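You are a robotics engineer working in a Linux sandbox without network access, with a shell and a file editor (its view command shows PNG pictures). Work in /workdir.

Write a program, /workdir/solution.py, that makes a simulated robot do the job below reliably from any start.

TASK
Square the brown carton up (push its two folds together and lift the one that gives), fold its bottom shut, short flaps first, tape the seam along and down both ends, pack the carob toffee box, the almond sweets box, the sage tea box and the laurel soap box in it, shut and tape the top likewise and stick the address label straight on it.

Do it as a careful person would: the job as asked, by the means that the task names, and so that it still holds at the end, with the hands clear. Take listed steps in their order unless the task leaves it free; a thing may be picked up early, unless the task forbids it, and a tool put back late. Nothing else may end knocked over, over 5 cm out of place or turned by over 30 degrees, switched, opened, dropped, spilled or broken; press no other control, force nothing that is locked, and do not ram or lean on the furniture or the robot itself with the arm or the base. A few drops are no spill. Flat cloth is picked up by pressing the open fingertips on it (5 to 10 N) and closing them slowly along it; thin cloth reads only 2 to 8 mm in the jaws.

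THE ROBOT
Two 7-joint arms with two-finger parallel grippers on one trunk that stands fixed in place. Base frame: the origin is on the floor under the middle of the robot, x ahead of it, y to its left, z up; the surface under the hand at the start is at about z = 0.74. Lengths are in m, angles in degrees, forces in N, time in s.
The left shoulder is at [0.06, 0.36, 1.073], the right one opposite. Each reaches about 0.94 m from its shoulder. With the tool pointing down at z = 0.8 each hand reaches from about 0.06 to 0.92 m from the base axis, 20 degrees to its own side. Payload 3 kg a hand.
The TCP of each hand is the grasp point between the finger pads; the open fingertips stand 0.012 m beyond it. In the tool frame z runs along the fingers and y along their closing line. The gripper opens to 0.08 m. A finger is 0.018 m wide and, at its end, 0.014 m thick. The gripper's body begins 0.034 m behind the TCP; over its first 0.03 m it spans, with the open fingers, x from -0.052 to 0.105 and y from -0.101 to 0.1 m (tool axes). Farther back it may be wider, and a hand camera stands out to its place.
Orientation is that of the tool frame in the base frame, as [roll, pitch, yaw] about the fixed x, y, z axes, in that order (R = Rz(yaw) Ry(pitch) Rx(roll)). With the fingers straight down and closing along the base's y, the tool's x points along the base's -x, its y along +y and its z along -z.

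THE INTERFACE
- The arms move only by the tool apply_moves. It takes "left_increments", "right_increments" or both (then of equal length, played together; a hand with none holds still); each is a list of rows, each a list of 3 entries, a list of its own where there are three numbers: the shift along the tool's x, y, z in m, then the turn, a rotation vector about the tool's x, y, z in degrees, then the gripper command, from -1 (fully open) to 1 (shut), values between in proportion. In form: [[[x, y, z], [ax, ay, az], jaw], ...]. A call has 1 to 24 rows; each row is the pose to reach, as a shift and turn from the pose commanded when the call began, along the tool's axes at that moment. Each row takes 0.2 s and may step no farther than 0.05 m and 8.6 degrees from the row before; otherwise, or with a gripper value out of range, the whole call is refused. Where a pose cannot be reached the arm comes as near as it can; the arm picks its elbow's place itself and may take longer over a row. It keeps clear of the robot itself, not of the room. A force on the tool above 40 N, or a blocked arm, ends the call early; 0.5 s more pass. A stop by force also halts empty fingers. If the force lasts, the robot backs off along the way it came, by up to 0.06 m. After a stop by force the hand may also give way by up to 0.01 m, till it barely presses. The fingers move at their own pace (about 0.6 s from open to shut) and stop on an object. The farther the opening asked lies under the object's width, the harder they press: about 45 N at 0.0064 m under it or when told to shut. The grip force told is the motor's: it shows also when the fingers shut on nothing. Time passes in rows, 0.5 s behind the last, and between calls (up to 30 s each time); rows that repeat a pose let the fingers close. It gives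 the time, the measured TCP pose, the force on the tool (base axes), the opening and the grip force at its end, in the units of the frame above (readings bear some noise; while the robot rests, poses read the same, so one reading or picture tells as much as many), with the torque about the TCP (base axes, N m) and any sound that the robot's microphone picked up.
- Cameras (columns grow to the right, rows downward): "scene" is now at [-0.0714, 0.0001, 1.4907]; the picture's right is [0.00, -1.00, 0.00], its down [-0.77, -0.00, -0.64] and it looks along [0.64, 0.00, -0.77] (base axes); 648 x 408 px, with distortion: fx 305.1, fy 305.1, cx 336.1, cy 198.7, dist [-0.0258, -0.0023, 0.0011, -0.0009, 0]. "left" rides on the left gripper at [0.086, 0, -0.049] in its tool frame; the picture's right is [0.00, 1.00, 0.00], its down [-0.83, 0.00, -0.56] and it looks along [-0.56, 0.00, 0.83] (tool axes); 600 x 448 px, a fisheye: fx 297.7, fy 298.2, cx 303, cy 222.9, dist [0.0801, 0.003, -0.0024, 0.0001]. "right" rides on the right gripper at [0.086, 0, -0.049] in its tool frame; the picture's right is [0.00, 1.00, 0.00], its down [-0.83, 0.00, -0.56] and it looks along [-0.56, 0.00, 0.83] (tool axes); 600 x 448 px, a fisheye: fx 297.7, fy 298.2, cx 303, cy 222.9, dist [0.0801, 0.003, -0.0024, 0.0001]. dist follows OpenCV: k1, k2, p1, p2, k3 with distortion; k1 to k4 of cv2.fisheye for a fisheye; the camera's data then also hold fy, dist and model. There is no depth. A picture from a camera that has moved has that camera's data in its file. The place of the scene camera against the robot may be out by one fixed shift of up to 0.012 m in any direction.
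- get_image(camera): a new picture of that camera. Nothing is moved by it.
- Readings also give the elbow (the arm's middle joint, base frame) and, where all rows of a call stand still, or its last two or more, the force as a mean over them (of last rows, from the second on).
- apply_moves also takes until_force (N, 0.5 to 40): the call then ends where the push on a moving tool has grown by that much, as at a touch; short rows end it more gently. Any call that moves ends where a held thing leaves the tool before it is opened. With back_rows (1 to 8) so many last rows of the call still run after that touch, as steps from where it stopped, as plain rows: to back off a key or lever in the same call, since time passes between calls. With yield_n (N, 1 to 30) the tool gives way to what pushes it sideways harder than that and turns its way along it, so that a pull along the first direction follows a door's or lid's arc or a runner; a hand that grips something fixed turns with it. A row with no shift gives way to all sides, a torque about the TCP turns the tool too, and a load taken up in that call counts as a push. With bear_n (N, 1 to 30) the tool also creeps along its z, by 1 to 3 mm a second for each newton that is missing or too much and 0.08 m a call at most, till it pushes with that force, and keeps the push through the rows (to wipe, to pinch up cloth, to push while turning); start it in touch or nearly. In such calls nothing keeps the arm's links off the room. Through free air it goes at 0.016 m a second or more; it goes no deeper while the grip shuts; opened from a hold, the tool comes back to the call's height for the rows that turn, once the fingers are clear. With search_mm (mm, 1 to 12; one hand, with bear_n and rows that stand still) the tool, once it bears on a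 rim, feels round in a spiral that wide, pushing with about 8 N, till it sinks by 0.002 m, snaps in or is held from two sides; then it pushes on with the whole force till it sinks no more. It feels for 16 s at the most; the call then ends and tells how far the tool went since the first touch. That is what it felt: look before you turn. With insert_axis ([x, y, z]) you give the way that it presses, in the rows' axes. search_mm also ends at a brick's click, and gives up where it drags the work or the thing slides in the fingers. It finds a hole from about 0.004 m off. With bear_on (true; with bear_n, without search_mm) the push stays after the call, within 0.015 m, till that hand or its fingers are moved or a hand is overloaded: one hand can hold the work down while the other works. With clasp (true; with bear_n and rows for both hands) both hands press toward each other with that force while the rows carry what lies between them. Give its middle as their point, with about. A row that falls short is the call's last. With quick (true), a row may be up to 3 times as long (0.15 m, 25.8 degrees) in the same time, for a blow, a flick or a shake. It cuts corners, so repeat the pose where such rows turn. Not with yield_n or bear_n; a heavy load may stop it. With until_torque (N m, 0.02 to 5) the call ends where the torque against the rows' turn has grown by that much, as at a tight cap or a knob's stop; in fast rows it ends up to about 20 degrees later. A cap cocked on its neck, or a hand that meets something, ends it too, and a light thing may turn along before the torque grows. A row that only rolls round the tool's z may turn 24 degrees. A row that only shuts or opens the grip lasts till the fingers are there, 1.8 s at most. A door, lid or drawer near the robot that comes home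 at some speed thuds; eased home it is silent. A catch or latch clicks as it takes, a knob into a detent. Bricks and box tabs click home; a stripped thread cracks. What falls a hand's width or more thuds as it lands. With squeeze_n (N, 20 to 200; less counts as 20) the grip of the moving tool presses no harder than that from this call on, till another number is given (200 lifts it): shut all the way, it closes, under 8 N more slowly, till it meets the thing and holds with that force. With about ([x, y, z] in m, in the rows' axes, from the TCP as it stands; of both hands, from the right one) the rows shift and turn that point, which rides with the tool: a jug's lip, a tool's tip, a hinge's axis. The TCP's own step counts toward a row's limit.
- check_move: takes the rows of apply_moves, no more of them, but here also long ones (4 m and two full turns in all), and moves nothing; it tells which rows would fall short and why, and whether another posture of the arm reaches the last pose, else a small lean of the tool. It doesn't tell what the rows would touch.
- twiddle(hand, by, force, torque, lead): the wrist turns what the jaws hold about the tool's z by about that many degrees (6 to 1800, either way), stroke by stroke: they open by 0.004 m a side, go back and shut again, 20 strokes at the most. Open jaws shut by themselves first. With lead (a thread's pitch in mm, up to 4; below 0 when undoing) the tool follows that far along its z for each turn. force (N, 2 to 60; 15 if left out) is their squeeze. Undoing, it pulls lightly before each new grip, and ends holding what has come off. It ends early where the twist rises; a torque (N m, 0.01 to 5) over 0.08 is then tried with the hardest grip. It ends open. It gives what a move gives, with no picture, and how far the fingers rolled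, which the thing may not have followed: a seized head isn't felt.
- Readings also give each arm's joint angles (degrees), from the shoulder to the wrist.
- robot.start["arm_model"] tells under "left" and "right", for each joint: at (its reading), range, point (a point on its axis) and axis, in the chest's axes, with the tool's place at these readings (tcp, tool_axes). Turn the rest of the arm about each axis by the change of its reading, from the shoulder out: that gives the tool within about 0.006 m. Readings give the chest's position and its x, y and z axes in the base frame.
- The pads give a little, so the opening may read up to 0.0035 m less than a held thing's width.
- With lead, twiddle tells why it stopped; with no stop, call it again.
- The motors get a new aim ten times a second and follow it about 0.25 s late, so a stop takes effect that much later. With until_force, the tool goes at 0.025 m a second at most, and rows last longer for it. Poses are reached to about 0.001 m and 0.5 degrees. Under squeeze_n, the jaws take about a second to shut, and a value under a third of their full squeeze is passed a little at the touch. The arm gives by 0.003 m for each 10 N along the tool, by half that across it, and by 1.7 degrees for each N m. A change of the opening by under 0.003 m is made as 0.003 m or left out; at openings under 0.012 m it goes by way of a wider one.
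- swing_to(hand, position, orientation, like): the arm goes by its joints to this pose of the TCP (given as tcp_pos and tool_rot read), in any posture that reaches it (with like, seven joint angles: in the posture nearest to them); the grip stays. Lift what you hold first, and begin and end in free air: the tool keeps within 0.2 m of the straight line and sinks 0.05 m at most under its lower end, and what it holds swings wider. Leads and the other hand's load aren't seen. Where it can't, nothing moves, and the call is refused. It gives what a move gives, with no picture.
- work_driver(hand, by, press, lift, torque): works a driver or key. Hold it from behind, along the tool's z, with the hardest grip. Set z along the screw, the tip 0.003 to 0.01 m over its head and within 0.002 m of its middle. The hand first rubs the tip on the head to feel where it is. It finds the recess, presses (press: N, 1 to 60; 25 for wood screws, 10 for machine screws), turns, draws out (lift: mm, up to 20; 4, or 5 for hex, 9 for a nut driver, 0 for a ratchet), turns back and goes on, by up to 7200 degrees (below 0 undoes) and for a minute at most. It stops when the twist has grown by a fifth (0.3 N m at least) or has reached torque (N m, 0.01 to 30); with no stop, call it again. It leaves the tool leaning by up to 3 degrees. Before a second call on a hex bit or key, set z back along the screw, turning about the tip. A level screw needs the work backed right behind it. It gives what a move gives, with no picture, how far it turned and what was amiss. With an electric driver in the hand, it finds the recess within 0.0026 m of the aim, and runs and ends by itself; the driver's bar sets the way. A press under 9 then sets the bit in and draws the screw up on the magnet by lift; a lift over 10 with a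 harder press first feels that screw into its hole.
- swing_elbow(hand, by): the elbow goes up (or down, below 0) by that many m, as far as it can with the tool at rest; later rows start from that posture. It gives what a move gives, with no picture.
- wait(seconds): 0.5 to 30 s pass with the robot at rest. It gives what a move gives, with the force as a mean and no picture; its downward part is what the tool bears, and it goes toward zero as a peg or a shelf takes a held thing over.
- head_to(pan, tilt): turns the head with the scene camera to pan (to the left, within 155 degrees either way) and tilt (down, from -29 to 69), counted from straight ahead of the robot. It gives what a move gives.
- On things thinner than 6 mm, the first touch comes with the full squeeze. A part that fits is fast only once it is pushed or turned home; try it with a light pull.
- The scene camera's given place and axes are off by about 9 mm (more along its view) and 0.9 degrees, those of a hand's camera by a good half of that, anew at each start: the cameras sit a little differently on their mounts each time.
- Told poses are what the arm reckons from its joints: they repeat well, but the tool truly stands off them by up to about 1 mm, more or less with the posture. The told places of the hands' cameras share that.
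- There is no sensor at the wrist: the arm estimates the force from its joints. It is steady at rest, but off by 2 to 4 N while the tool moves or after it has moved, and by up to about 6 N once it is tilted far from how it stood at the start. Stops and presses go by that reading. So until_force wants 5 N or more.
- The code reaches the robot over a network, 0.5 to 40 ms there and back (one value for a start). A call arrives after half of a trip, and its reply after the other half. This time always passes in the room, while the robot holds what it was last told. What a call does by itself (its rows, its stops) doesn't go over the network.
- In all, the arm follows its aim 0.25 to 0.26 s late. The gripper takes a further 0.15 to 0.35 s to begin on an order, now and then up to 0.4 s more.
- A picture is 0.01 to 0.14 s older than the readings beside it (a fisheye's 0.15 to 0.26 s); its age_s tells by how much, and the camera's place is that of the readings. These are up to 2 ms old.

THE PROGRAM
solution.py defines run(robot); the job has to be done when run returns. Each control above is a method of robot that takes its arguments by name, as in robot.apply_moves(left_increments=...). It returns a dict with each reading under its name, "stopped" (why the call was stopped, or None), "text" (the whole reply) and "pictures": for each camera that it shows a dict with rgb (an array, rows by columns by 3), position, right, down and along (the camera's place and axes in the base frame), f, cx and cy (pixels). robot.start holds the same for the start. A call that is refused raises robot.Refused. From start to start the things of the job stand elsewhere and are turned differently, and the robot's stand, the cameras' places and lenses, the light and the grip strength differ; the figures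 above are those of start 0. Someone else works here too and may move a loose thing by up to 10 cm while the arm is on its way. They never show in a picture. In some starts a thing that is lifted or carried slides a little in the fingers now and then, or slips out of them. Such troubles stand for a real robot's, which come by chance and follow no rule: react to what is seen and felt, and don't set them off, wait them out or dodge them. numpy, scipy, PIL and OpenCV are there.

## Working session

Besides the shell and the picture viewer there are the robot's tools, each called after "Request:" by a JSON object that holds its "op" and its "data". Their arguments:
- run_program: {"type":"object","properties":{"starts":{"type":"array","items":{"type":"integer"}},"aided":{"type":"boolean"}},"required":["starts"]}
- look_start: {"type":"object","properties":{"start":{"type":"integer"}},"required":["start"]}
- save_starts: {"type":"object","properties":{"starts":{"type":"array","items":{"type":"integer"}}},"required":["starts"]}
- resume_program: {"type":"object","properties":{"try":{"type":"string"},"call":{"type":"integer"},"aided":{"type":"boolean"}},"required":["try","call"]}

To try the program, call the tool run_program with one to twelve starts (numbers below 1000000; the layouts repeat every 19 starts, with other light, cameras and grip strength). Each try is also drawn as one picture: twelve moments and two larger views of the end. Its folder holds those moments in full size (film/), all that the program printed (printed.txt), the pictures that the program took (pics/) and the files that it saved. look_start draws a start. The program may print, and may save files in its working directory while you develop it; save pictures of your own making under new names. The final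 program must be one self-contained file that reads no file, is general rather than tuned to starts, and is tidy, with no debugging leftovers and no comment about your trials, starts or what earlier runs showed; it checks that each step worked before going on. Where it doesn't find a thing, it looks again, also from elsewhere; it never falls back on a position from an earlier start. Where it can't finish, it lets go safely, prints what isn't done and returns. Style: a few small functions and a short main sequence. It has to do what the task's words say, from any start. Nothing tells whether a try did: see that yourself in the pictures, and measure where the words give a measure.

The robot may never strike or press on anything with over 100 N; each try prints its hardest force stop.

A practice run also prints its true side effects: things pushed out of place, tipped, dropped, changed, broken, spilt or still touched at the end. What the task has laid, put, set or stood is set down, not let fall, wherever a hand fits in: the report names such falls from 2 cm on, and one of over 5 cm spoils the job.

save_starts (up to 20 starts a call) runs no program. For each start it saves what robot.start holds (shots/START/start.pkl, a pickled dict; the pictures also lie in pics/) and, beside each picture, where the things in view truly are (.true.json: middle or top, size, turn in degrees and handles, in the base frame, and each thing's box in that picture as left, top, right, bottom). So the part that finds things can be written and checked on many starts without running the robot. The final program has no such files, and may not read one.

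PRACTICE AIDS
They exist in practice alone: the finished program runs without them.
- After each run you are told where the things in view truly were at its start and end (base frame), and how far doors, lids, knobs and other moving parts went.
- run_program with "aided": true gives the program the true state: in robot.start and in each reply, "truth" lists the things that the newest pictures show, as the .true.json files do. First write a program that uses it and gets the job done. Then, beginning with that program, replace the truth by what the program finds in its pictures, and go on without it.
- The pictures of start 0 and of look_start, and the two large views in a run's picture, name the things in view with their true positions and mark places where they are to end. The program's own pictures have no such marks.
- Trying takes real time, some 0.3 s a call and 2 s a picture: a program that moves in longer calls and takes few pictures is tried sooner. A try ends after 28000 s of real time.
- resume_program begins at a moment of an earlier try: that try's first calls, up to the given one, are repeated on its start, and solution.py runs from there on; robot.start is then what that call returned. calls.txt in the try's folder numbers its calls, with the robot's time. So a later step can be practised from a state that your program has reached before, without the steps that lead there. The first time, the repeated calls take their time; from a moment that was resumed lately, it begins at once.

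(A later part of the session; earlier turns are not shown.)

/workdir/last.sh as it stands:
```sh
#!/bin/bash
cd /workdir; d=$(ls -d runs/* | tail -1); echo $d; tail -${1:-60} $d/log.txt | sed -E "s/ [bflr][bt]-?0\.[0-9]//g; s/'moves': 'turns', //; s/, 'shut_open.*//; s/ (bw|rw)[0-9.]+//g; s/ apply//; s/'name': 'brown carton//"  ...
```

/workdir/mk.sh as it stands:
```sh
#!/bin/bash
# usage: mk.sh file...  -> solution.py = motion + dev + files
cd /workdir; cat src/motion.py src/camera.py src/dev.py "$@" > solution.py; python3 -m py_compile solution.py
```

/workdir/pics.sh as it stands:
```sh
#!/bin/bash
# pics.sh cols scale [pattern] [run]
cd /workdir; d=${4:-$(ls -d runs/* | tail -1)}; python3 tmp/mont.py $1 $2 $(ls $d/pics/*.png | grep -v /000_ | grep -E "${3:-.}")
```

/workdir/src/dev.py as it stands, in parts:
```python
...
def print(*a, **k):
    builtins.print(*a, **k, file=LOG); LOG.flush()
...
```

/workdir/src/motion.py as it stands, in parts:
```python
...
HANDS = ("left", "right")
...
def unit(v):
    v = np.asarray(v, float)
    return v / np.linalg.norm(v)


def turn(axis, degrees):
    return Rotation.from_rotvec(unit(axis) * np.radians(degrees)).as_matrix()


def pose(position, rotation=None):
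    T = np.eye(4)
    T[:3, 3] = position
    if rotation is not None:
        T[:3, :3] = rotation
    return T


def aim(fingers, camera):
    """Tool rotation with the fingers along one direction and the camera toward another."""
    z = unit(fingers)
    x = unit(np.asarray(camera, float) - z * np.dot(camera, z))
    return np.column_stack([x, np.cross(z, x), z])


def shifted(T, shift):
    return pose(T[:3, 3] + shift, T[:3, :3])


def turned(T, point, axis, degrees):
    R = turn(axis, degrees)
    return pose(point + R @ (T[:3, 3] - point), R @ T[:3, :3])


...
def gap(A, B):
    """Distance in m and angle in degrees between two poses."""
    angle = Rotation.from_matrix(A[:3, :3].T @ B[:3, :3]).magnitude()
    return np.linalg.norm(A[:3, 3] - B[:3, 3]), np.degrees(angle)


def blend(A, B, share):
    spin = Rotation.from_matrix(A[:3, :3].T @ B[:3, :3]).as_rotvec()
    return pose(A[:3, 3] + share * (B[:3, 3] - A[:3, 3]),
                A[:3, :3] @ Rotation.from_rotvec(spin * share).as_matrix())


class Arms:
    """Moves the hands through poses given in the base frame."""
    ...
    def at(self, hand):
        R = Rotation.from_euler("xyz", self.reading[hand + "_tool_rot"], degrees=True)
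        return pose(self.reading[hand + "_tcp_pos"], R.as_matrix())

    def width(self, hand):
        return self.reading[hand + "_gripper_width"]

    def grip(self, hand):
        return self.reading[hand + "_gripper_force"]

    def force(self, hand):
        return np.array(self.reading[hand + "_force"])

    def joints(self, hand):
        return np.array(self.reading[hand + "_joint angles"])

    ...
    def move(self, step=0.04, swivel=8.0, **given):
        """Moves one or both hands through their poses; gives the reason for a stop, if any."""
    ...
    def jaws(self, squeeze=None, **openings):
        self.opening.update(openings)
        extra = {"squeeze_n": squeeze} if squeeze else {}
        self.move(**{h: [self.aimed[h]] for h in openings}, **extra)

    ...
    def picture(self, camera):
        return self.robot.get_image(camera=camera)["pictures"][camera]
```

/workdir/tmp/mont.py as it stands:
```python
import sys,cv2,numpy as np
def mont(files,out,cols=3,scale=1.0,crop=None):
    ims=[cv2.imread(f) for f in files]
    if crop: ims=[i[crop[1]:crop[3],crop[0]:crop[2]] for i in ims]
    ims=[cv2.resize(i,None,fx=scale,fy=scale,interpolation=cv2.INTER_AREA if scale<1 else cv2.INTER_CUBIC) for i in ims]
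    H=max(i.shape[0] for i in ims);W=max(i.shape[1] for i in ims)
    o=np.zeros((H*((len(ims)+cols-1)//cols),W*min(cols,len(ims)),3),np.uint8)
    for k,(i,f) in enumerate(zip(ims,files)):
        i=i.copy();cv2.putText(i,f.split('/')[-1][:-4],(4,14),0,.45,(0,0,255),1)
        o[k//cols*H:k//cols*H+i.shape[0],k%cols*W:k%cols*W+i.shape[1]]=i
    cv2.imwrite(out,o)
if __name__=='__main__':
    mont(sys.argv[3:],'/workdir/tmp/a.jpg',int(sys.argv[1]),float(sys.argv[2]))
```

View /workdir/tmp/a.jpg

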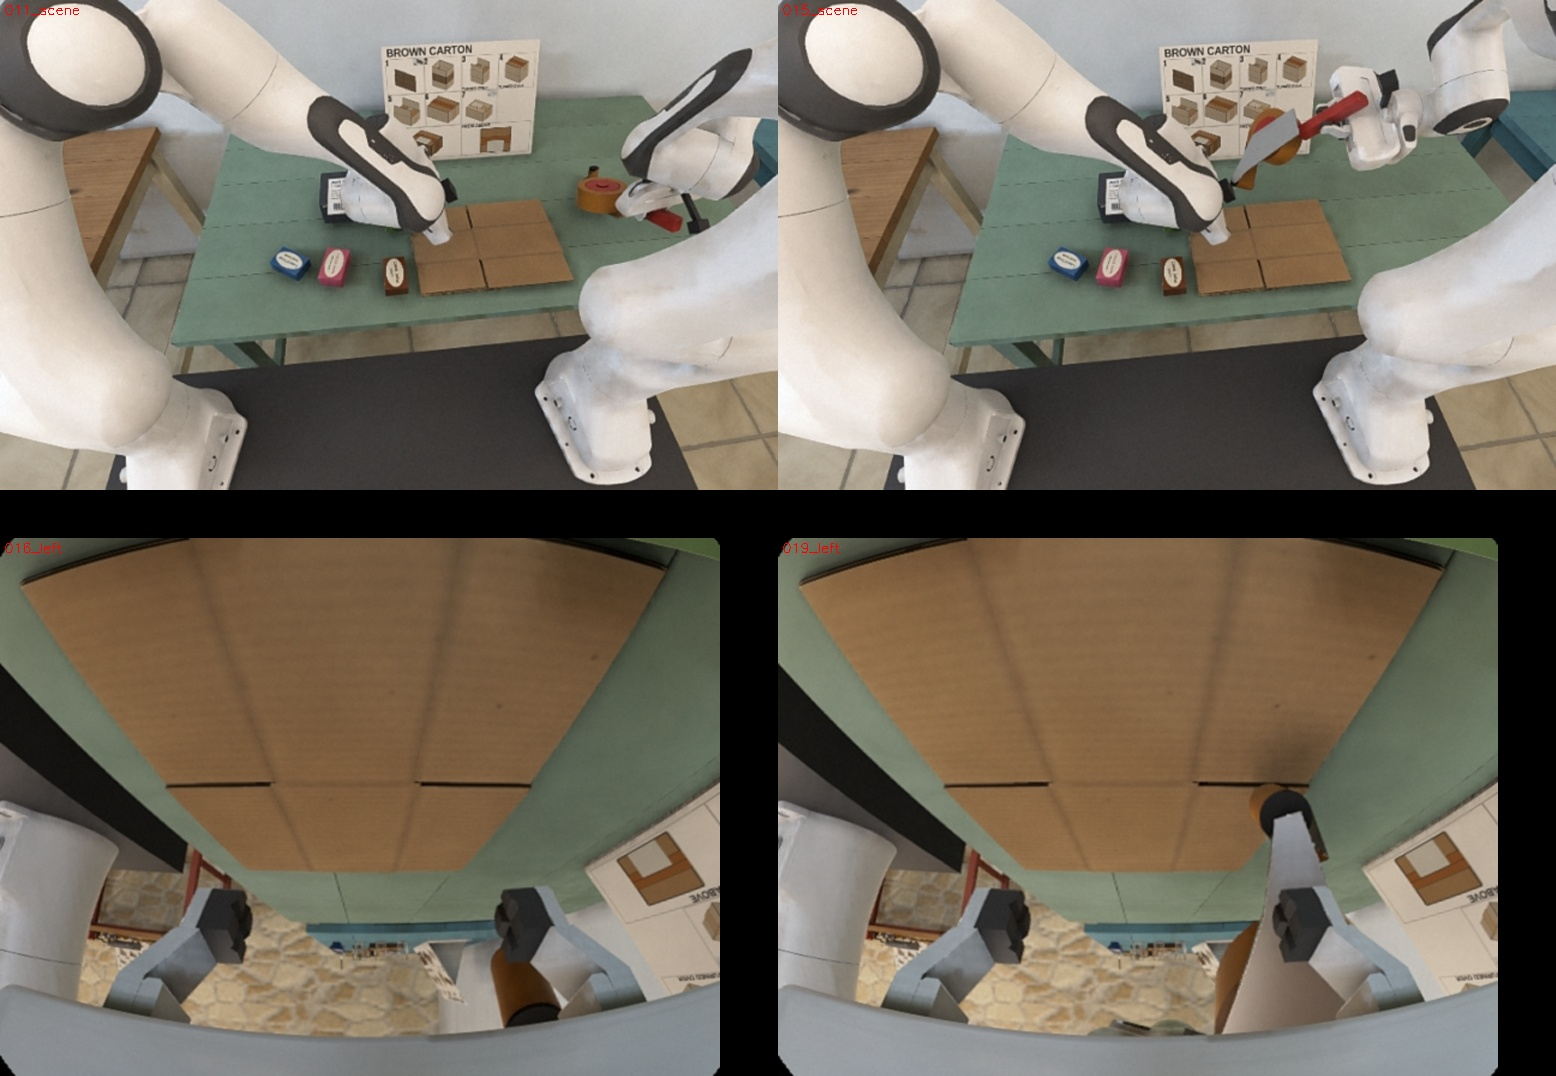

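```bash
cd /workdir
cat > exp/e5.py <<'E'
def main(r):
    a=Arms(r); r.verbose=0
    for x,z,beta,cam in ((-.075,0,0,-X),(-.04,.003,25,X),(-.075,-.010,0,-X)):
        g=r.truth['red tape gun']; G=pose(g['centre'],turn(Z,g['yaw']))
        b=np.radians(beta)
        T=G@pose([x,-.017,z],aim([np.sin(b),0,-np.cos(b)],cam))
        a.opening['right']=.05
        if cam[0]>0: a.move(right=[shifted(a.aimed['right'],Z*.05),shifted(turned(T,T[:3,3],Z,100),Z*.15)])
        elif z<0: a.move(right=[shifted(a.aimed['right'],Z*.05),shifted(turned(T,T[:3,3],Z,100),Z*.15)])
        a.move(right=[shifted(T,Z*.1),shifted(T,Z*.02)]); a.move(right=T,step=.005)
        a.picture('right')
        a.jaws(right=0); print('grip',x,z,beta,a.grip('right'),a.joints('right'),a.force('right'))
        for h in (.01,.02,.03,.045,.06,.06,.06):
            a.move(right=shifted(T,Z*h),step=.01); g=r.truth['red tape gun']
            print(h,a.width('right'),a.grip('right'),a.force('right')[2],a.reading['right_torque'],g['tilt'],g['foot_top_z'],g['handles'])
        a.picture('right')
        a.move(right=T,step=.01); a.jaws(right=.05); a.move(right=shifted(T,Z*.1))
E
./mk.sh exp/e5.py
```

```text
(no output)
```

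Request:
{"op": "run_program", "data": {"starts": [3], "aided": true}}

```text
start 3: the program ran to its end; ended at 1 s after 1 calls; force stops 0; side effects: none; picture: runs/016_start3/film.png
truly, at the start (base frame, m): brown carton middle [0.405, -0.175, 0.742], turned -90.0 degrees; carob toffee box middle [0.282, -0.033, 0.756], turned -5.0 degrees; brown carton inside top [0.365, -0.175, 0.818], turned -90.0 degrees; almond sweets box middle [0.29, 0.152, 0.758], turned -76.0 degrees; sage tea box middle [0.442, 0.012, 0.76], turned -52.0 degrees; laurel soap box middle [0.468, 0.212, 0.755], turned -92.0 degrees; address label middle [0.535, 0.08, 0.815], turned -90.0 degrees; brown carton back wall middle [0.405, -0.325, 0.751], turned to 178.0 degrees (shut 90.0, open 0.0); brown carton back top flap middle [0.489, -0.325, 0.751], turned to 0.0 degrees (shut 90.0, open 0.0); brown carton back bottom flap middle [0.321, -0.325, 0.751], turned to 0.0 degrees (shut 90.0, open 0.0); label feeder middle [0.561, 0.08, 0.777], turned -90.0 degrees; brown carton front top flap middle [0.489, -0.175, 0.742], turned to 0.0 degrees (shut 90.0, open 0.0); brown carton left wall middle [0.405, -0.15, 0.748], turned to 2.0 degrees (shut 90.0, open 0.0); brown carton left top flap middle [0.485, -0.15, 0.748], turned to 0.0 degrees (shut 90.0, open 0.0); brown carton front bottom flap middle [0.321, -0.175, 0.742], turned to 0.0 degrees (shut 90.0, open 0.0); brown carton left bottom flap middle [0.325, -0.15, 0.748], turned to 0.0 degrees (shut 90.0, open 0.0)
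truly, at the end (base frame, m): brown carton middle [0.405, -0.175, 0.742], turned -90.0 degrees; carob toffee box middle [0.282, -0.033, 0.756], turned -5.0 degrees; brown carton inside top [0.365, -0.175, 0.818], turned -90.0 degrees; almond sweets box middle [0.29, 0.152, 0.758], turned -76.0 degrees; sage tea box middle [0.442, 0.012, 0.76], turned -52.0 degrees; laurel soap box middle [0.468, 0.212, 0.755], turned -92.0 degrees; address label middle [0.535, 0.08, 0.815], turned -90.0 degrees; brown carton back wall middle [0.405, -0.325, 0.751], turned to 178.0 degrees (shut 90.0, open 0.0); brown carton back top flap middle [0.489, -0.325, 0.751], turned to 0.0 degrees (shut 90.0, open 0.0); brown carton back bottom flap middle [0.321, -0.325, 0.751], turned to 0.0 degrees (shut 90.0, open 0.0); label feeder middle [0.561, 0.08, 0.777], turned -90.0 degrees; brown carton front top flap middle [0.489, -0.175, 0.742], turned to 0.0 degrees (shut 90.0, open 0.0); brown carton left wall middle [0.405, -0.15, 0.748], turned to 2.0 degrees (shut 90.0, open 0.0); brown carton left top flap middle [0.485, -0.15, 0.748], turned to 0.0 degrees (shut 90.0, open 0.0); brown carton front bottom flap middle [0.321, -0.175, 0.742], turned to 0.0 degrees (shut 90.0, open 0.0); brown carton left bottom flap middle [0.325, -0.15, 0.748], turned to 0.0 degrees (shut 90.0, open 0.0)
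truly, parts that move: brown carton back wall turns from 90 (shut) to 0 (open) degrees: 178 at the start, 178 to 178 on the way, 178 at the end; brown carton back top flap turns from 90 (shut) to 0 (open) degrees: 0 at the start, 0 to 0 on the way, 0 at the end; brown carton back bottom flap turns from 90 (shut) to 0 (open) degrees: 0 at the start, 0 to 0 on the way, 0 at the end; brown carton front top flap turns from 90 (shut) to 0 (open) degrees: 0 at the start, 0 to 0 on the way, 0 at the end; brown carton left wall turns from 90 (shut) to 0 (open) degrees: 2 at the start, 2 to 2 on the way, 2 at the end; brown carton left top flap turns from 90 (shut) to 0 (open) degrees: 0 at the start, 0 to 0 on the way, 0 at the end; brown carton front bottom flap turns from 90 (shut) to 0 (open) degrees: 0 at the start, 0 to 0 on the way, 0 at the end; brown carton left bottom flap turns from 90 (shut) to 0 (open) degrees: 0 at the start, 0 to 0 on the way, 0 at the end
Traceback (most recent call last):
  File "solution.py", line 239, in run
    main(spy)
    ~~~~^^^^^
  File "solution.py", line 254, in main
    g=r.truth['red tape gun']; G=pose(g['centre'],turn(Z,g['yaw']))
      ~~~~~~~^^^^^^^^^^^^^^^^
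KeyError: 'red tape gun'
```

```bash
cd /workdir && W=250 ./last.sh 70; ./pics.sh 3 1
```

```text
runs/016_start3
#1 1s wait L[0.613 0.157 1.030] F[0.1 -0.1 0.0] w80 R[0.439 -0.299 0.986] F[-0.3 0.1 -0.3] w80 lw2.0
Traceback (most recent call last):
  File "solution.py", line 239, in run
    main(spy)
    ~~~~^^^^^
  File "solution.py", line 254, in main
    g=r.truth['red tape gun']; G=pose(g['centre'],turn(Z,g['yaw']))
      ~~~~~~~^^^^^^^^^^^^^^^^
KeyError: 'red tape gun'

END 1Traceback (most recent call last):
  File "/workdir/tmp/mont.py", line 13, in <module>
    mont(sys.argv[3:],'/workdir/tmp/a.jpg',int(sys.argv[1]),float(sys.argv[2]))
    ~~~~^^^^^^^^^^^^^^^^^^^^^^^^^^^^^^^^^^^^^^^^^^^^^^^^^^^^^^^^^^^^^^^^^^^^^^^
  File "/workdir/tmp/mont.py", line 6, in mont
    H=max(i.shape[0] for i in ims);W=max(i.shape[1] for i in ims)
ValueError: max() iterable argument is empty
```

View /workdir/tmp/a.jpg

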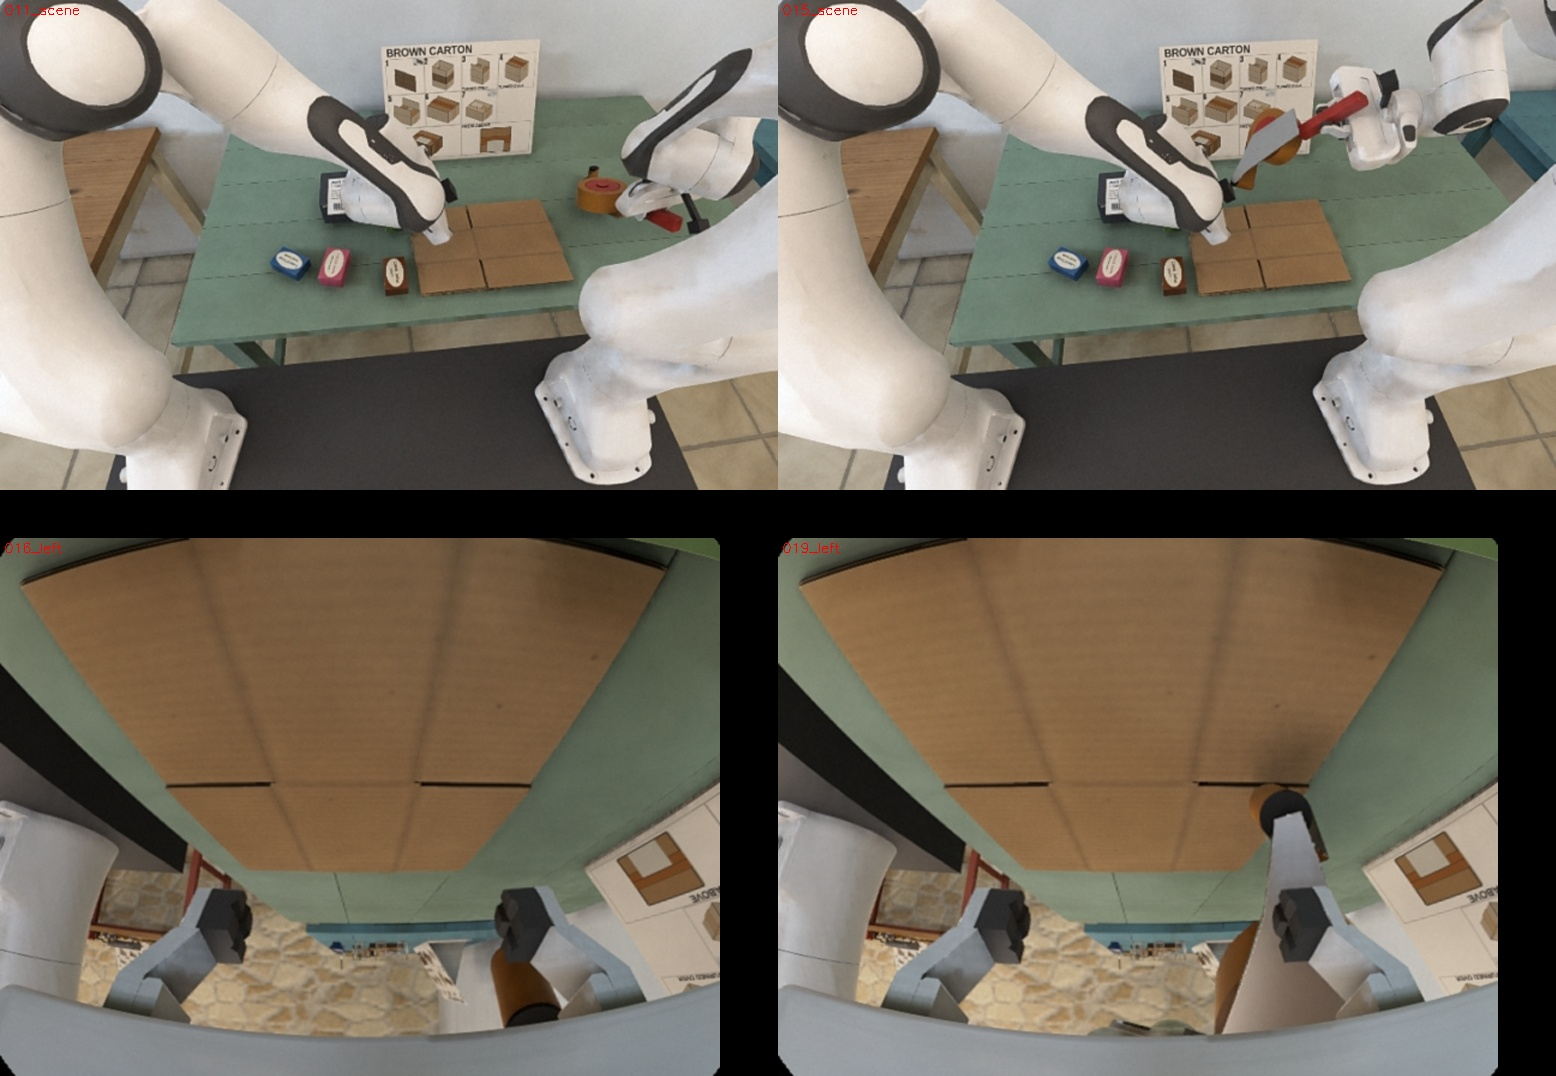

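```bash
cd /workdir && sed -i 's/^cd \/workdir; d=/cd \/workdir; rm -f tmp\/a.jpg; d=/' pics.sh && python3 - <<'E'
s=open('exp/e5.py').read()
s=s.replace("    for x,z,beta,cam in","    a.move(right=pose([.45,-.52,1.0],aim(-Z,-X))); a.picture('right')\n    for x,z,beta,cam in")
open('exp/e5.py','w').write(s)
E
./mk.sh exp/e5.py
```

```text
(no output)
```

Request:
{"op": "run_program", "data": {"starts": [3], "aided": true}}

```text
start 3: the program ran to its end; ended at 51 s after 50 calls; force stops 0; side effects: none; picture: runs/017_start3/film.png
truly, at the start (base frame, m): brown carton middle [0.405, -0.175, 0.742], turned -90.0 degrees; carob toffee box middle [0.282, -0.033, 0.756], turned -5.0 degrees; brown carton inside top [0.365, -0.175, 0.818], turned -90.0 degrees; almond sweets box middle [0.29, 0.152, 0.758], turned -76.0 degrees; sage tea box middle [0.442, 0.012, 0.76], turned -52.0 degrees; laurel soap box middle [0.468, 0.212, 0.755], turned -92.0 degrees; address label middle [0.535, 0.08, 0.815], turned -90.0 degrees; brown carton back wall middle [0.405, -0.325, 0.751], turned to 178.0 degrees (shut 90.0, open 0.0); brown carton back top flap middle [0.489, -0.325, 0.751], turned to 0.0 degrees (shut 90.0, open 0.0); brown carton back bottom flap middle [0.321, -0.325, 0.751], turned to 0.0 degrees (shut 90.0, open 0.0); label feeder middle [0.561, 0.08, 0.777], turned -90.0 degrees; brown carton front top flap middle [0.489, -0.175, 0.742], turned to 0.0 degrees (shut 90.0, open 0.0); brown carton left wall middle [0.405, -0.15, 0.748], turned to 2.0 degrees (shut 90.0, open 0.0); brown carton left top flap middle [0.485, -0.15, 0.748], turned to 0.0 degrees (shut 90.0, open 0.0); brown carton front bottom flap middle [0.321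, -0.175, 0.742], turned to 0.0 degrees (shut 90.0, open 0.0); brown carton left bottom flap middle [0.325, -0.15, 0.748], turned to 0.0 degrees (shut 90.0, open 0.0)
truly, at the end (base frame, m): brown carton middle [0.405, -0.175, 0.742], turned -90.0 degrees; carob toffee box middle [0.282, -0.033, 0.756], turned -5.0 degrees; brown carton inside top [0.365, -0.175, 0.818], turned -90.0 degrees; almond sweets box middle [0.29, 0.152, 0.758], turned -76.0 degrees; sage tea box middle [0.442, 0.012, 0.76], turned -52.0 degrees; laurel soap box middle [0.468, 0.212, 0.755], turned -92.0 degrees; address label middle [0.535, 0.08, 0.815], turned -90.0 degrees; red tape gun middle [0.466, -0.582, 0.769], turned 5.0 degrees; label feeder middle [0.561, 0.08, 0.777], turned -90.0 degrees; brown carton right wall middle [0.405, -0.35, 0.744], turned to 2.0 degrees (shut 90.0, open 0.0); brown carton right top flap middle [0.485, -0.35, 0.744], turned to -0.0 degrees (shut 90.0, open 0.0); brown carton back wall middle [0.405, -0.325, 0.751], turned to 178.0 degrees (shut 90.0, open 0.0); brown carton back top flap middle [0.489, -0.325, 0.751], turned to 0.0 degrees (shut 90.0, open 0.0); brown carton back bottom flap middle [0.321, -0.325, 0.751], turned to 0.0 degrees (shut 90.0, open 0.0); brown carton left top flap middle [0.485, -0.15, 0.748], turned to 0.0 degrees (shut 90.0, open 0.0)
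truly, parts that move: brown carton back wall turns from 90 (shut) to 0 (open) degrees: 178 at the start, 178 to 178 on the way, 178 at the end; brown carton back top flap turns from 90 (shut) to 0 (open) degrees: 0 at the start, 0 to 0 on the way, 0 at the end; brown carton back bottom flap turns from 90 (shut) to 0 (open) degrees: 0 at the start, 0 to 0 on the way, 0 at the end; brown carton front top flap turns from 90 (shut) to 0 (open) degrees: 0 at the start, 0 to 0 on the way, 0 at the end; brown carton left wall turns from 90 (shut) to 0 (open) degrees: 2 at the start, 2 to 2 on the way, 2 at the end; brown carton left top flap turns from 90 (shut) to 0 (open) degrees: 0 at the start, 0 to 0 on the way, 0 at the end; brown carton front bottom flap turns from 90 (shut) to 0 (open) degrees: 0 at the start, 0 to 0 on the way, 0 at the end; brown carton left bottom flap turns from 90 (shut) to 0 (open) degrees: 0 at the start, 0 to 0 on the way, 0 at the end
```

```bash
cd /workdir && W=250 ./last.sh 70; ./pics.sh 4 .7
```

```text
runs/017_start3
#1 1s wait L[0.613 0.157 1.030] F[0.2 -0.2 0.1] w80 R[0.439 -0.299 0.986] F[-0.2 0.0 -0.4] w80 lw2.0
grip -0.075 0 0 23.7 [-19.6  18.4 -10.3 155.1  25.6   7.6 -64.6] [-1.5  1.9  7.8]
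0.01 0.022 23.9 -5.1 [-0.07, 0.12, -0.11] 2 [0.74, 0.809] [[0.354, -0.589, 0.778]]
0.02 0.022 24.3 -4.3 [-0.09, 0.2, -0.27] 5 [0.739, 0.823] [[0.354, -0.59, 0.789]]
0.03 0.022 24.0 -5.4 [-0.01, 0.17, -0.12] 7 [0.739, 0.836] [[0.355, -0.589, 0.8]]
0.045 0.022 24.0 -4.1 [-0.04, 0.37, -0.21] 12 [0.738, 0.859] [[0.354, -0.589, 0.818]]
0.06 0.022 24.0 -4.2 [-0.21, 0.18, -0.28] 16 [0.738, 0.878] [[0.355, -0.59, 0.833]]
0.06 0.022 23.9 -3.4 [-0.23, 0.03, -0.26] 16 [0.738, 0.878] [[0.355, -0.59, 0.833]]
0.06 0.022 24.1 -3.6 [-0.22, 0.04, -0.25] 16 [0.738, 0.878] [[0.355, -0.59, 0.833]]
grip -0.04 0.003 25 24.0 [ -6.3  21.5 -21.7 146.3 108.6  23.2  38.8] [-0.7 -1.4  0.5]
0.01 0.022 23.5 -4.0 [0.17, 0.2, -0.3] 0 [0.749, 0.81] [[0.355, -0.589, 0.78]]
0.02 0.022 23.4 -5.3 [0.04, 0.19, -0.35] 0 [0.76, 0.818] [[0.355, -0.59, 0.789]]
0.03 0.022 24.1 -4.5 [0.13, 0.11, -0.21] 0 [0.77, 0.828] [[0.355, -0.59, 0.799]]
0.045 0.022 23.8 -5.3 [0.03, 0.33, -0.01] 0 [0.785, 0.843] [[0.355, -0.59, 0.814]]
0.06 0.022 23.9 -5.9 [0.11, 0.07, -0.36] 0 [0.8, 0.858] [[0.355, -0.59, 0.829]]
0.06 0.022 24.3 -5.8 [0.12, 0.09, -0.36] 0 [0.8, 0.858] [[0.355, -0.59, 0.829]]
0.06 0.022 24.5 -5.9 [0.11, 0.09, -0.36] 0 [0.8, 0.858] [[0.355, -0.59, 0.829]]
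grip -0.075 -0.01 0 16.3 [-113.5  -67.5   83.5  153.8   88.6   69.9  118.6] [-1.1 -0.4 -1.3]
0.01 0.0 16.3 -1.0 [0.28, -0.24, -0.14] 0 [0.74, 0.798] [[0.374, -0.607, 0.769]]
0.02 0.0 16.7 -1.1 [0.14, -0.12, -0.2] 0 [0.74, 0.798] [[0.374, -0.607, 0.769]]
0.03 0.0 17.0 -0.4 [0.19, -0.14, -0.09] 0 [0.74, 0.798] [[0.374, -0.607, 0.769]]
0.045 0.0 16.8 -0.4 [0.12, -0.03, 0.05] 0 [0.74, 0.798] [[0.374, -0.607, 0.769]]
0.06 0.0 16.4 -0.8 [0.06, -0.13, -0.15] 0 [0.74, 0.798] [[0.374, -0.607, 0.769]]
0.06 0.0 16.5 -1.6 [0.19, -0.23, 0.05] 0 [0.74, 0.798] [[0.374, -0.607, 0.769]]
0.06 0.0 16.5 -0.3 [0.16, -0.04, -0.16] 0 [0.74, 0.798] [[0.374, -0.607, 0.769]]
END 50
```

View /workdir/tmp/a.jpg

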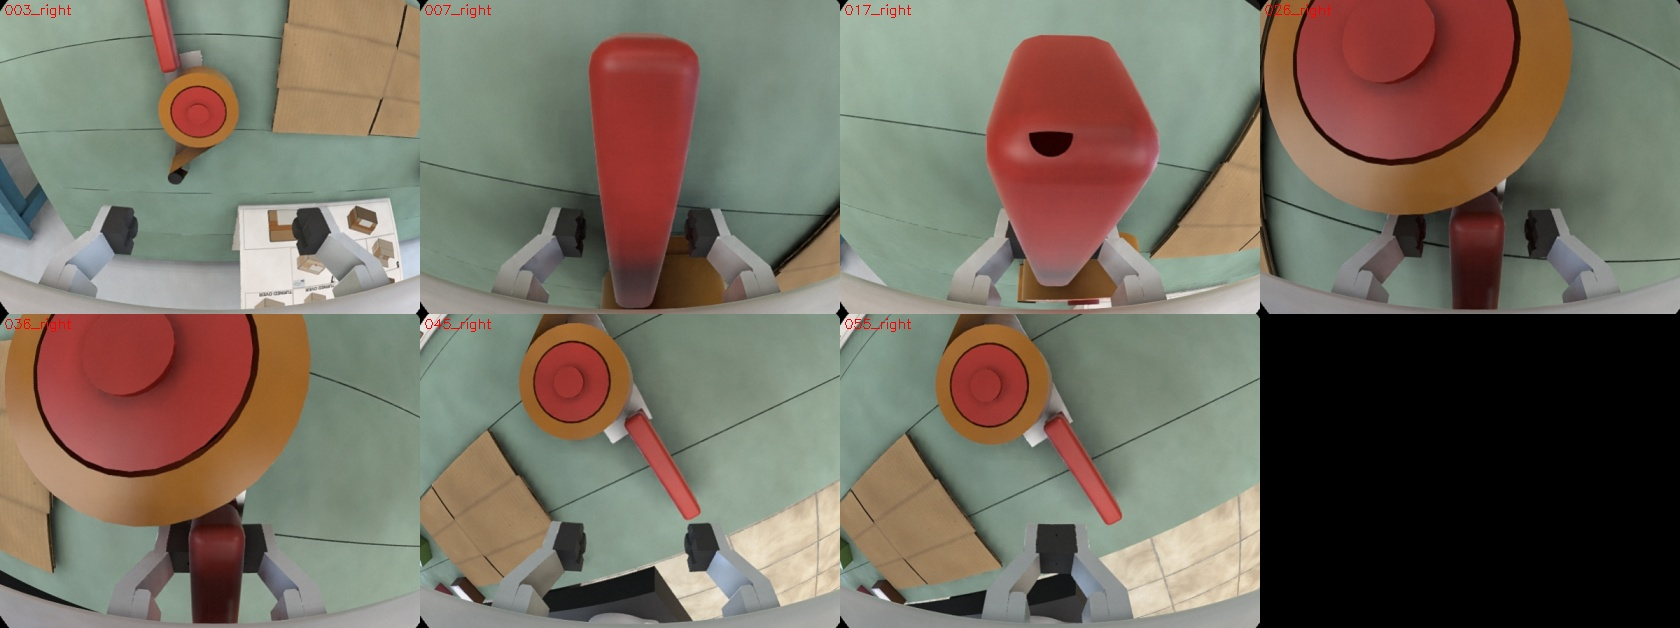

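```bash
cd /workdir
cat > tmp/kin.py <<'E'
exec(open('/workdir/tmp/lib.py').read())
S0=pickle.load(open('/workdir/shots/2/start.pkl','rb'))
CH=np.array([0,0,1.073])
class Kin:
    def __init__(s,h):
        m=S0['arm_model'][h]; s.h=h; s.at=np.array(m['at']); s.ax=np.array([unit(a) for a in m['axis']]); s.pt=np.array(m['point'])+CH; s.rg=np.array(m['range'])
        u,_,vt=np.linalg.svd(np.array(m['tool_axes']).T); s.T=pose(np.array(m['tcp'])+CH,u@vt)
        s.K=[np.array([[0,-a[2],a[1]],[a[2],0,-a[0]],[-a[1],a[0],0]]) for a in s.ax]
    def fk(s,q):
        R=np.eye(3); t=np.zeros(3); A=[];P=[]
        for i in range(7):
            A.append(R@s.ax[i]); P.append(R@s.pt[i]+t)
            d=np.radians(q[i]-s.at[i]); r=np.eye(3)+np.sin(d)*s.K[i]+(1-np.cos(d))*s.K[i]@s.K[i]
            t=t+R@(s.pt[i]-r@s.pt[i]); R=R@r
        T=pose(t,R)@s.T; A=np.array(A);P=np.array(P)
        return T,np.vstack([np.cross(A,T[:3,3]-P).T,A.T]),P
    def ik(s,T,q,it=30,pull=None,gain=0):
        q=np.array(q,float)
        for k in range(it):
            F,J,P=s.fk(q); e=np.r_[T[:3,3]-F[:3,3],Rotation.from_matrix(T[:3,:3]@F[:3,:3].T).as_rotvec()]
            if np.abs(e).max()<2e-4 and (k>0 or not gain): break
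            W=np.ones(7)
            for _ in range(3):
                Jw=J*W; Ji=Jw.T@np.linalg.inv(Jw@Jw.T+1e-4*np.eye(6)); d=Ji@e
                if gain and k==0: d=d+gain*W*((np.eye(7)-Ji@Jw)@np.radians(pull-q))
                d=np.degrees(d); d*=min(1,15/max(1e-9,np.abs(d).max())); n=q+d
                bad=((n<s.rg[:,0])|(n>s.rg[:,1]))&(W>0)
                if not bad.any(): break
                W[bad]=0
            q=np.clip(n,s.rg[:,0],s.rg[:,1])
        F=s.fk(q)[0]; return q,gap(F,T)
    def follow(s,q,ways,pull=None,gain=0):
        A=s.fk(q)[0]; out=[]
        for B in ways:
            d,a=gap(A,B); n=int(np.ceil(max(d/.02,a/4,1e-3)))
            for i in range(n):
                q,e=s.ik(blend(A,B,(i+1)/n),q,pull=pull,gain=gain); out.append((q,e))
            A=B
        return out
    def margin(s,q): return np.minimum(q-s.rg[:,0],s.rg[:,1]-q)
K={h:Kin(h) for h in HANDS}
E
cat > tmp/t.py <<'E'
exec(open('tmp/kin.py').read())
for run in ('015_start2','014_start2','013_start2','017_start3','003_start4','002_start2'):
    try: L=[o for n,name,o in pickle.load(open(f'runs/{run}/log.pkl','rb')) if 't' in o]
    except Exception as e: print(e); continue
    for h in HANDS:
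        k=K[h]; prev=None
        for o in L:
            q=np.array(o[h+'_joint angles']); T=pose(o[h+'_tcp_pos'],Rotation.from_euler('xyz',o[h+'_tool_rot'],degrees=True).as_matrix())
            if prev is not None and np.abs(q-prev).max()>12:
                p=k.follow(prev,[T])[-1][0]
                print(run[:3],h[0],'real',q.round(),'pred-real',(p-q).round(),'fkerr %.4f'%gap(k.fk(q)[0],T)[0])
            prev=q
E
python3 tmp/t.py | cut -c1-140
```

```text
015 l real [ 26.   8.  24. 129.  -4.  44. -37.] pred-real [ 0. -0. -0.  0.  0. -0.  0.] fkerr 0.0007
015 l real [ 18.  28.  35. 129.  11.   9. -54.] pred-real [ 1. -0. -0. -0.  1.  0. -1.] fkerr 0.0006
015 r real [-20.  16. -11. 156.  20.   9. -60.] pred-real [-3. -0.  2.  0. -4. -0.  3.] fkerr 0.0005
015 r real [-13.  -1. -23. 159.  -2.  22. -44.] pred-real [ 3.  0. -3. -0. -0. -0.  0.] fkerr 0.0008
015 r real [ -8.   1. -18. 142.  69. 105.  15.] pred-real [ 0.  0. -0. -0. -0.  0.  0.] fkerr 0.0001
014 l real [ 4. 56. 25. 94. 79. 79. 49.] pred-real [ 0. -0. -1.  0.  0.  0. -0.] fkerr 0.0005
014 r real [-22.  18.  -8. 155.  23.   7. -63.] pred-real [-4. -0.  3.  0. -6. -0.  4.] fkerr 0.0003
014 r real [-12.  -3. -24. 159.  -3.  24. -43.] pred-real [ 2. -0. -2.  0. -0.  0.  0.] fkerr 0.0012
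014 r real [ -2. -31. -20. 172. 106.  67.  12.] pred-real [-0.  0.  0.  0.  0.  0.  0.] fkerr 0.0003
014 r real [ -1. -12. -24. 170. 108.  78.  -2.] pred-real [-0. -0.  0. -0.  0.  0. -0.] fkerr 0.0006
013 r real [-10.  47.  -6.  86. -10.  78. -21.] pred-real [ 0. -0. -0.  0.  0. -0. -0.] fkerr 0.0006
013 r real [-10.  15.  -9. 120. -14.  77. -22.] pred-real [ 0.  0. -0. -0. -0. -0. -0.] fkerr 0.0005
013 r real [-14.  18. -12. 135. -19.  58. -22.] pred-real [ 0. -0. -0.  0. -0. -0.  0.] fkerr 0.0003
013 r real [  3.  24. -19. 127. -30.  31.  98.] pred-real [ 12.   2. -11.   1.   9.  -2.  -6.] fkerr 0.0009
013 r real [  41.   99. -100.   99.   75.  114.  119.] pred-real [ 0. -1.  1.  0. -1. -1.  0.] fkerr 0.0004
017 r real [ -8. -17. -14. 148.  -5.  49. -18.] pred-real [ 0.  0. -0.  0. -0. -0. -0.] fkerr 0.0006
017 r real [-16.  14. -15. 156.  22.  11. -62.] pred-real [-2. -0.  1.  0. -1. -0.  1.] fkerr 0.0007
017 r real [-20.  18. -10. 155.  27.   7. -66.] pred-real [ 1.  0. -1. -0.  2.  0. -2.] fkerr 0.0007
017 r real [ -7.  -4. -30. 159.  -4.  24. -42.] pred-real [ 1. -0. -1.  0. -0. -0.  0.] fkerr 0.0002
017 r real [-11.   2. -26. 138.  16.  62.  22.] pred-real [ 3.  0. -3. -0.  0.  0. -0.] fkerr 0.0004
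017 r real [ -8.  17. -20. 148. 104.  21.  43.] pred-real [-2. -0.  2. -0. -0. -0. -0.] fkerr 0.0003
017 r real [ -5.  -0. -23. 156.  75.  15.  70.] pred-real [ 0. -0. -0. -0. -0. -0.  0.] fkerr 0.0004
017 r real [-114.  -69.   83.  154.   89.   71.  119.] pred-real [ 1.  7. -0.  0. -3. -6.  0.] fkerr 0.0007
003 l real [ 26.  26.  10. 140. -16.  16. -56.] pred-real [-3.  0.  3. -0. -4.  0.  3.] fkerr 0.0002
003 l real [  5.  24.  -1. 143.   1.  13.   3.] pred-real [ 11.   0.  -8.  -0.  14.   1. -11.] fkerr 0.0003
003 l real [  5.   4.  -2. 145.   0.  31.   4.] pred-real [ 0.  0. -0. -0.  0.  0.  0.] fkerr 0.0005
003 l real [ 35.  16.   3. 163. -27.   2.  73.] pred-real [  6.  -0.  -2.   1.  16.  -1. -12.] fkerr 0.0004
003 l real [ -2.  16.   0. 160.  -2.   3.   0.] pred-real [-17.   1.   9.  -2. -31.   2.  23.] fkerr 0.0007
003 l real [ -4. -10.   2. 164.   1.  27.  -2.] pred-real [-0.  0.  0. -0.  0.  0. -0.] fkerr 0.0005
003 l real [ 14.  21.   8. 152. -22.   8.  66.] pred-real [ 6. -0. -4.  1. 10. -1. -7.] fkerr 0.0003
003 l real [ -7.  34.   9. 123. -12.  24.  12.] pred-real [ -9.   1.   8.  -1. -11.   1.   7.] fkerr 0.0005
003 l real [-10.  18.  13. 125.  -7.  37.   8.] pred-real [-0.  0.  0. -0. -0.  0.  0.] fkerr 0.0008
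003 l real [  9.  18.  35. 137. -21.  30. -29.] pred-real [-1.  0.  1. -0. -1.  0.  1.] fkerr 0.0011
003 l real [ 18.  31.  23. 133. -34.  21. -19.] pred-real [-0. -0.  0.  0. -0.  0.  0.] fkerr 0.0007
003 r real [  7.  -5. -15. 166.  -4.  19. -94.] pred-real [ 0. -0. -0.  0. -0. -0.  0.] fkerr 0.0003
003 r real [  -0.   17.   -2.  162.   18.    2. -110.] pred-real [ 1. -0. -0. -0.  2.  0. -1.] fkerr 0.0007
[Errno 2] No such file or directory: 'runs/002_start2/log.pkl'
```

```bash
cd /workdir
cat >> tmp/kin.py <<'E'
ROLLER=np.array([.142,-.049,0]); BETA=np.radians(25)
GRIP=pose([-.038,-.017,.003],aim([np.sin(BETA),0,-np.cos(BETA)],X))
def gun_hand(p,s,alpha):
    al=np.radians(alpha); xg=-Z*np.cos(al)-s*np.sin(al); yg=-s*np.cos(al)+Z*np.sin(al)
    R=np.column_stack([xg,yg,np.cross(xg,yg)])
    return pose(p-R@ROLLER,R)@GRIP
def search(h,ways,n=40,top=4,seed=0,show=True):
    k=K[h]; rng=np.random.default_rng(seed); res=[]
    for i in range(n):
        q0=np.array([rng.uniform(-60,60),rng.uniform(-40,60),rng.uniform(-60,60),rng.uniform(80,160),rng.uniform(-150,150),rng.uniform(0,150),rng.uniform(-200,110)])
        q,e=k.ik(ways[0],q0,it=60)
        if e[0]>.001 or e[1]>.3: continue
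        o=[(q,e)]+k.follow(q,ways[1:]); Q=np.array([a for a,_ in o]); err=max(e[0]+e[1]/300 for _,e in o)
        m=np.min([k.margin(a) for a in Q],0); el=min(k.fk(a)[2][3][2] for a in Q[::3])
        res.append((min(m.min(),25)-err*2000+min(el-1.2,0)*100-np.abs(Q[:,2]).max()*.02,q,Q[-1],m.min(),int(m.argmin())+1,err,el))
    res.sort(key=lambda r:-r[0]); out=[]
    for r in res:
        if all(np.abs(r[1]-o[1]).max()>30 for o in out): out.append(r)
    if show:
        for r in out[:top]: print('  ',r[1].round(),'->',r[2].round(),'margin %.0f j%d err %.3f elbow %.2f'%r[3:])
    return out
E
cat > tmp/t.py <<'E'
exec(open('tmp/kin.py').read())
G=pose([.466,-.582,.769],turn(Z,5)); T=G@GRIP
print('pick'); search('right',[shifted(T,Z*.15),T])
for c in ([.45,-.2],[.52,-.2],[.45,-.1]):
  for psi in (0,30,60,90):
    s=turn(Z,psi)@Y; print(c,psi)
    for top in (.84,):
        p=np.array([*c,top]); w=[gun_hand(p-s*.112-Z*.05,s,0),gun_hand(p-s*.112+Z*.012,s,0),gun_hand(p+s*.112+Z*.012,s,58),gun_hand(p+s*.112-Z*.05,s,58)]
        search('right',w,n=25,top=2)
E
time python3 tmp/t.py
```

```text
pick
   [-139.   52.   88.  153.  -74.   31. -176.] -> [-117.   60.   57.  142. -108.   23. -156.] margin 21 j4 err 0.000 elbow 1.22
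   [  71.   24. -103.  152.   79.   38.   79.] -> [ 28.  38. -55. 144. 111.  41.  54.] margin 22 j4 err 0.000 elbow 1.32
   [-42.  -6.  11. 155.  57.  18.  91.] -> [-40.  23.  11. 140. 108.  11.  37.] margin 19 j4 err 0.000 elbow 1.35
   [ -8.  -7. -23. 156.  51.  15.  96.] -> [ -6.  24. -22. 142. 108.  22.  45.] margin 18 j4 err 0.000 elbow 1.35
[0.45, -0.2] 0
   [  52.  -51.  -72.  172. -161.   38.  117.] -> [ 86.  27. -21. 124. -80.  69.  88.] margin 2 j4 err 0.000 elbow 1.29
   [-50. -71.  90. 172. 160.  38. -89.] -> [ -62.  -81.  114.  107.  163.  -33. -124.] margin 0 j6 err 0.088 elbow 1.10
[0.45, -0.2] 30
   [  77.  -66.  -97.  147. -161.    9.   84.] -> [ 128.   13.  -53.  152. -105.   61.  103.] margin 3 j5 err 0.000 elbow 1.19
   [   2.  -11.   -4.  157.  130.   38. -152.] -> [ -26.  -85.  114.  131.  163.  -15. -117.] margin 1 j5 err 0.000 elbow 1.08
[0.45, -0.2] 60
   [ -54.    4.   51.  142.   95.   52. -141.] -> [ 26. -96. 140. 166. 164.   9. -84.] margin 0 j4 err 0.047 elbow 0.98
   [  -2.    3.   -2.  142.   96.   55. -141.] -> [ 26. -96. 141. 166. 163.   9. -84.] margin 0 j2 err 0.046 elbow 0.98
[0.45, -0.2] 90
   [104. -75. -98. 130. -15.  36. -82.] -> [  70.  -67. -157.  173. -162.  -16.  -54.] margin 0 j4 err 0.048 elbow 1.00
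   [ 109.  -52. -102.  130.   24.   38. -110.] -> [  72.  -81. -143.  174.    6.    2. -209.] margin 0 j4 err 0.182 elbow 1.07
[0.52, -0.2] 0
   [  71.  -52.  -84.  160. -158.   41.  112.] -> [100.  40. -47. 118. -73.  52.  83.] margin 6 j5 err 0.000 elbow 1.27
   [-64. -88.  98. 162. 157.  49. -73.] -> [-50. -99. 103. 123.  31.  27.  18.] margin 0 j2 err 0.000 elbow 1.01
[0.52, -0.2] 30
   [  89.  -65. -100.  134. -160.    7.   85.] -> [ 130.   27.  -66.  146. -112.   46.  110.] margin 4 j5 err 0.000 elbow 1.19
   [ -91.   64.   80.  134. -162.    7.   88.] -> [ -52.  -25.  117.  146. -112.   48.  109.] margin 2 j5 err 0.000 elbow 1.20
[0.52, -0.2] 60
   [ 118.  -64. -113.  101. -162.  -29.   82.] -> [  27.   -7.   33.  173. -158.   63.  118.] margin 0 j5 err 0.033 elbow 1.11
   [ -62.   64.   67.  101. -163.  -29.   82.] -> [-105.    6.  161.  173. -161.   65.  113.] margin 0 j5 err 0.032 elbow 1.12
[0.52, -0.2] 90
   [ 115.  -71. -102.  115.   -5.   41.  -89.] -> [  73.  -76. -137.  165. -160.  -12.  -35.] margin 0 j4 err 0.022 elbow 1.09
   [   1.   25.   -2.  110.   72.   74. -132.] -> [  76.  -81. -110.  174.   40.   -2. -209.] margin 0 j4 err 0.111 elbow 1.12
[0.45, -0.1] 0
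   [  77.  -53.  -72.  173. -146.   59.  117.] -> [108.  48. -45. 107. -56.  59.  73.] margin 1 j4 err 0.000 elbow 1.25
   [-34. -94. 108. 166. 146.  32. -42.] -> [-47. -98. 100. 110.  23.  44.  25.] margin 0 j2 err 0.000 elbow 1.01
[0.45, -0.1] 30
   [  89.  -66.  -94.  151. -161.   25.   91.] -> [135.  34. -60. 135. -89.  45.  97.] margin 3 j5 err 0.000 elbow 1.20
   [  -7.   -9.   22.  154.  151.   33. -159.] -> [ -38.  -84.  113.  109.  161.  -26. -122.] margin 1 j5 err 0.000 elbow 1.09
[0.45, -0.1] 60
   [ -65.   64.   75.  120. -163.  -11.   85.] -> [ -18.   24.   91.  168. -143.   81.   93.] margin 0 j5 err 0.000 elbow 1.19
   [ 115.  -63. -106.  121. -158.  -11.   79.] -> [ 162.  -23.  -88.  168. -142.   81.   93.] margin 0 j5 err 0.000 elbow 1.19
[0.45, -0.1] 90
   [ 118.  -68. -100.  130.   -2.   24.  -87.] -> [  71.  -92. -160.  174. -159.    9.  -61.] margin 0 j4 err 0.088 elbow 0.96
   [  -5.   17.   18.  123.   78.   60. -134.] -> [ -19.  -29.   80.  174.  164.   71. -209.] margin 0 j4 err 0.116 elbow 1.35
real	0m18.588s
user	0m18.488s
sys	0m0.055s
```

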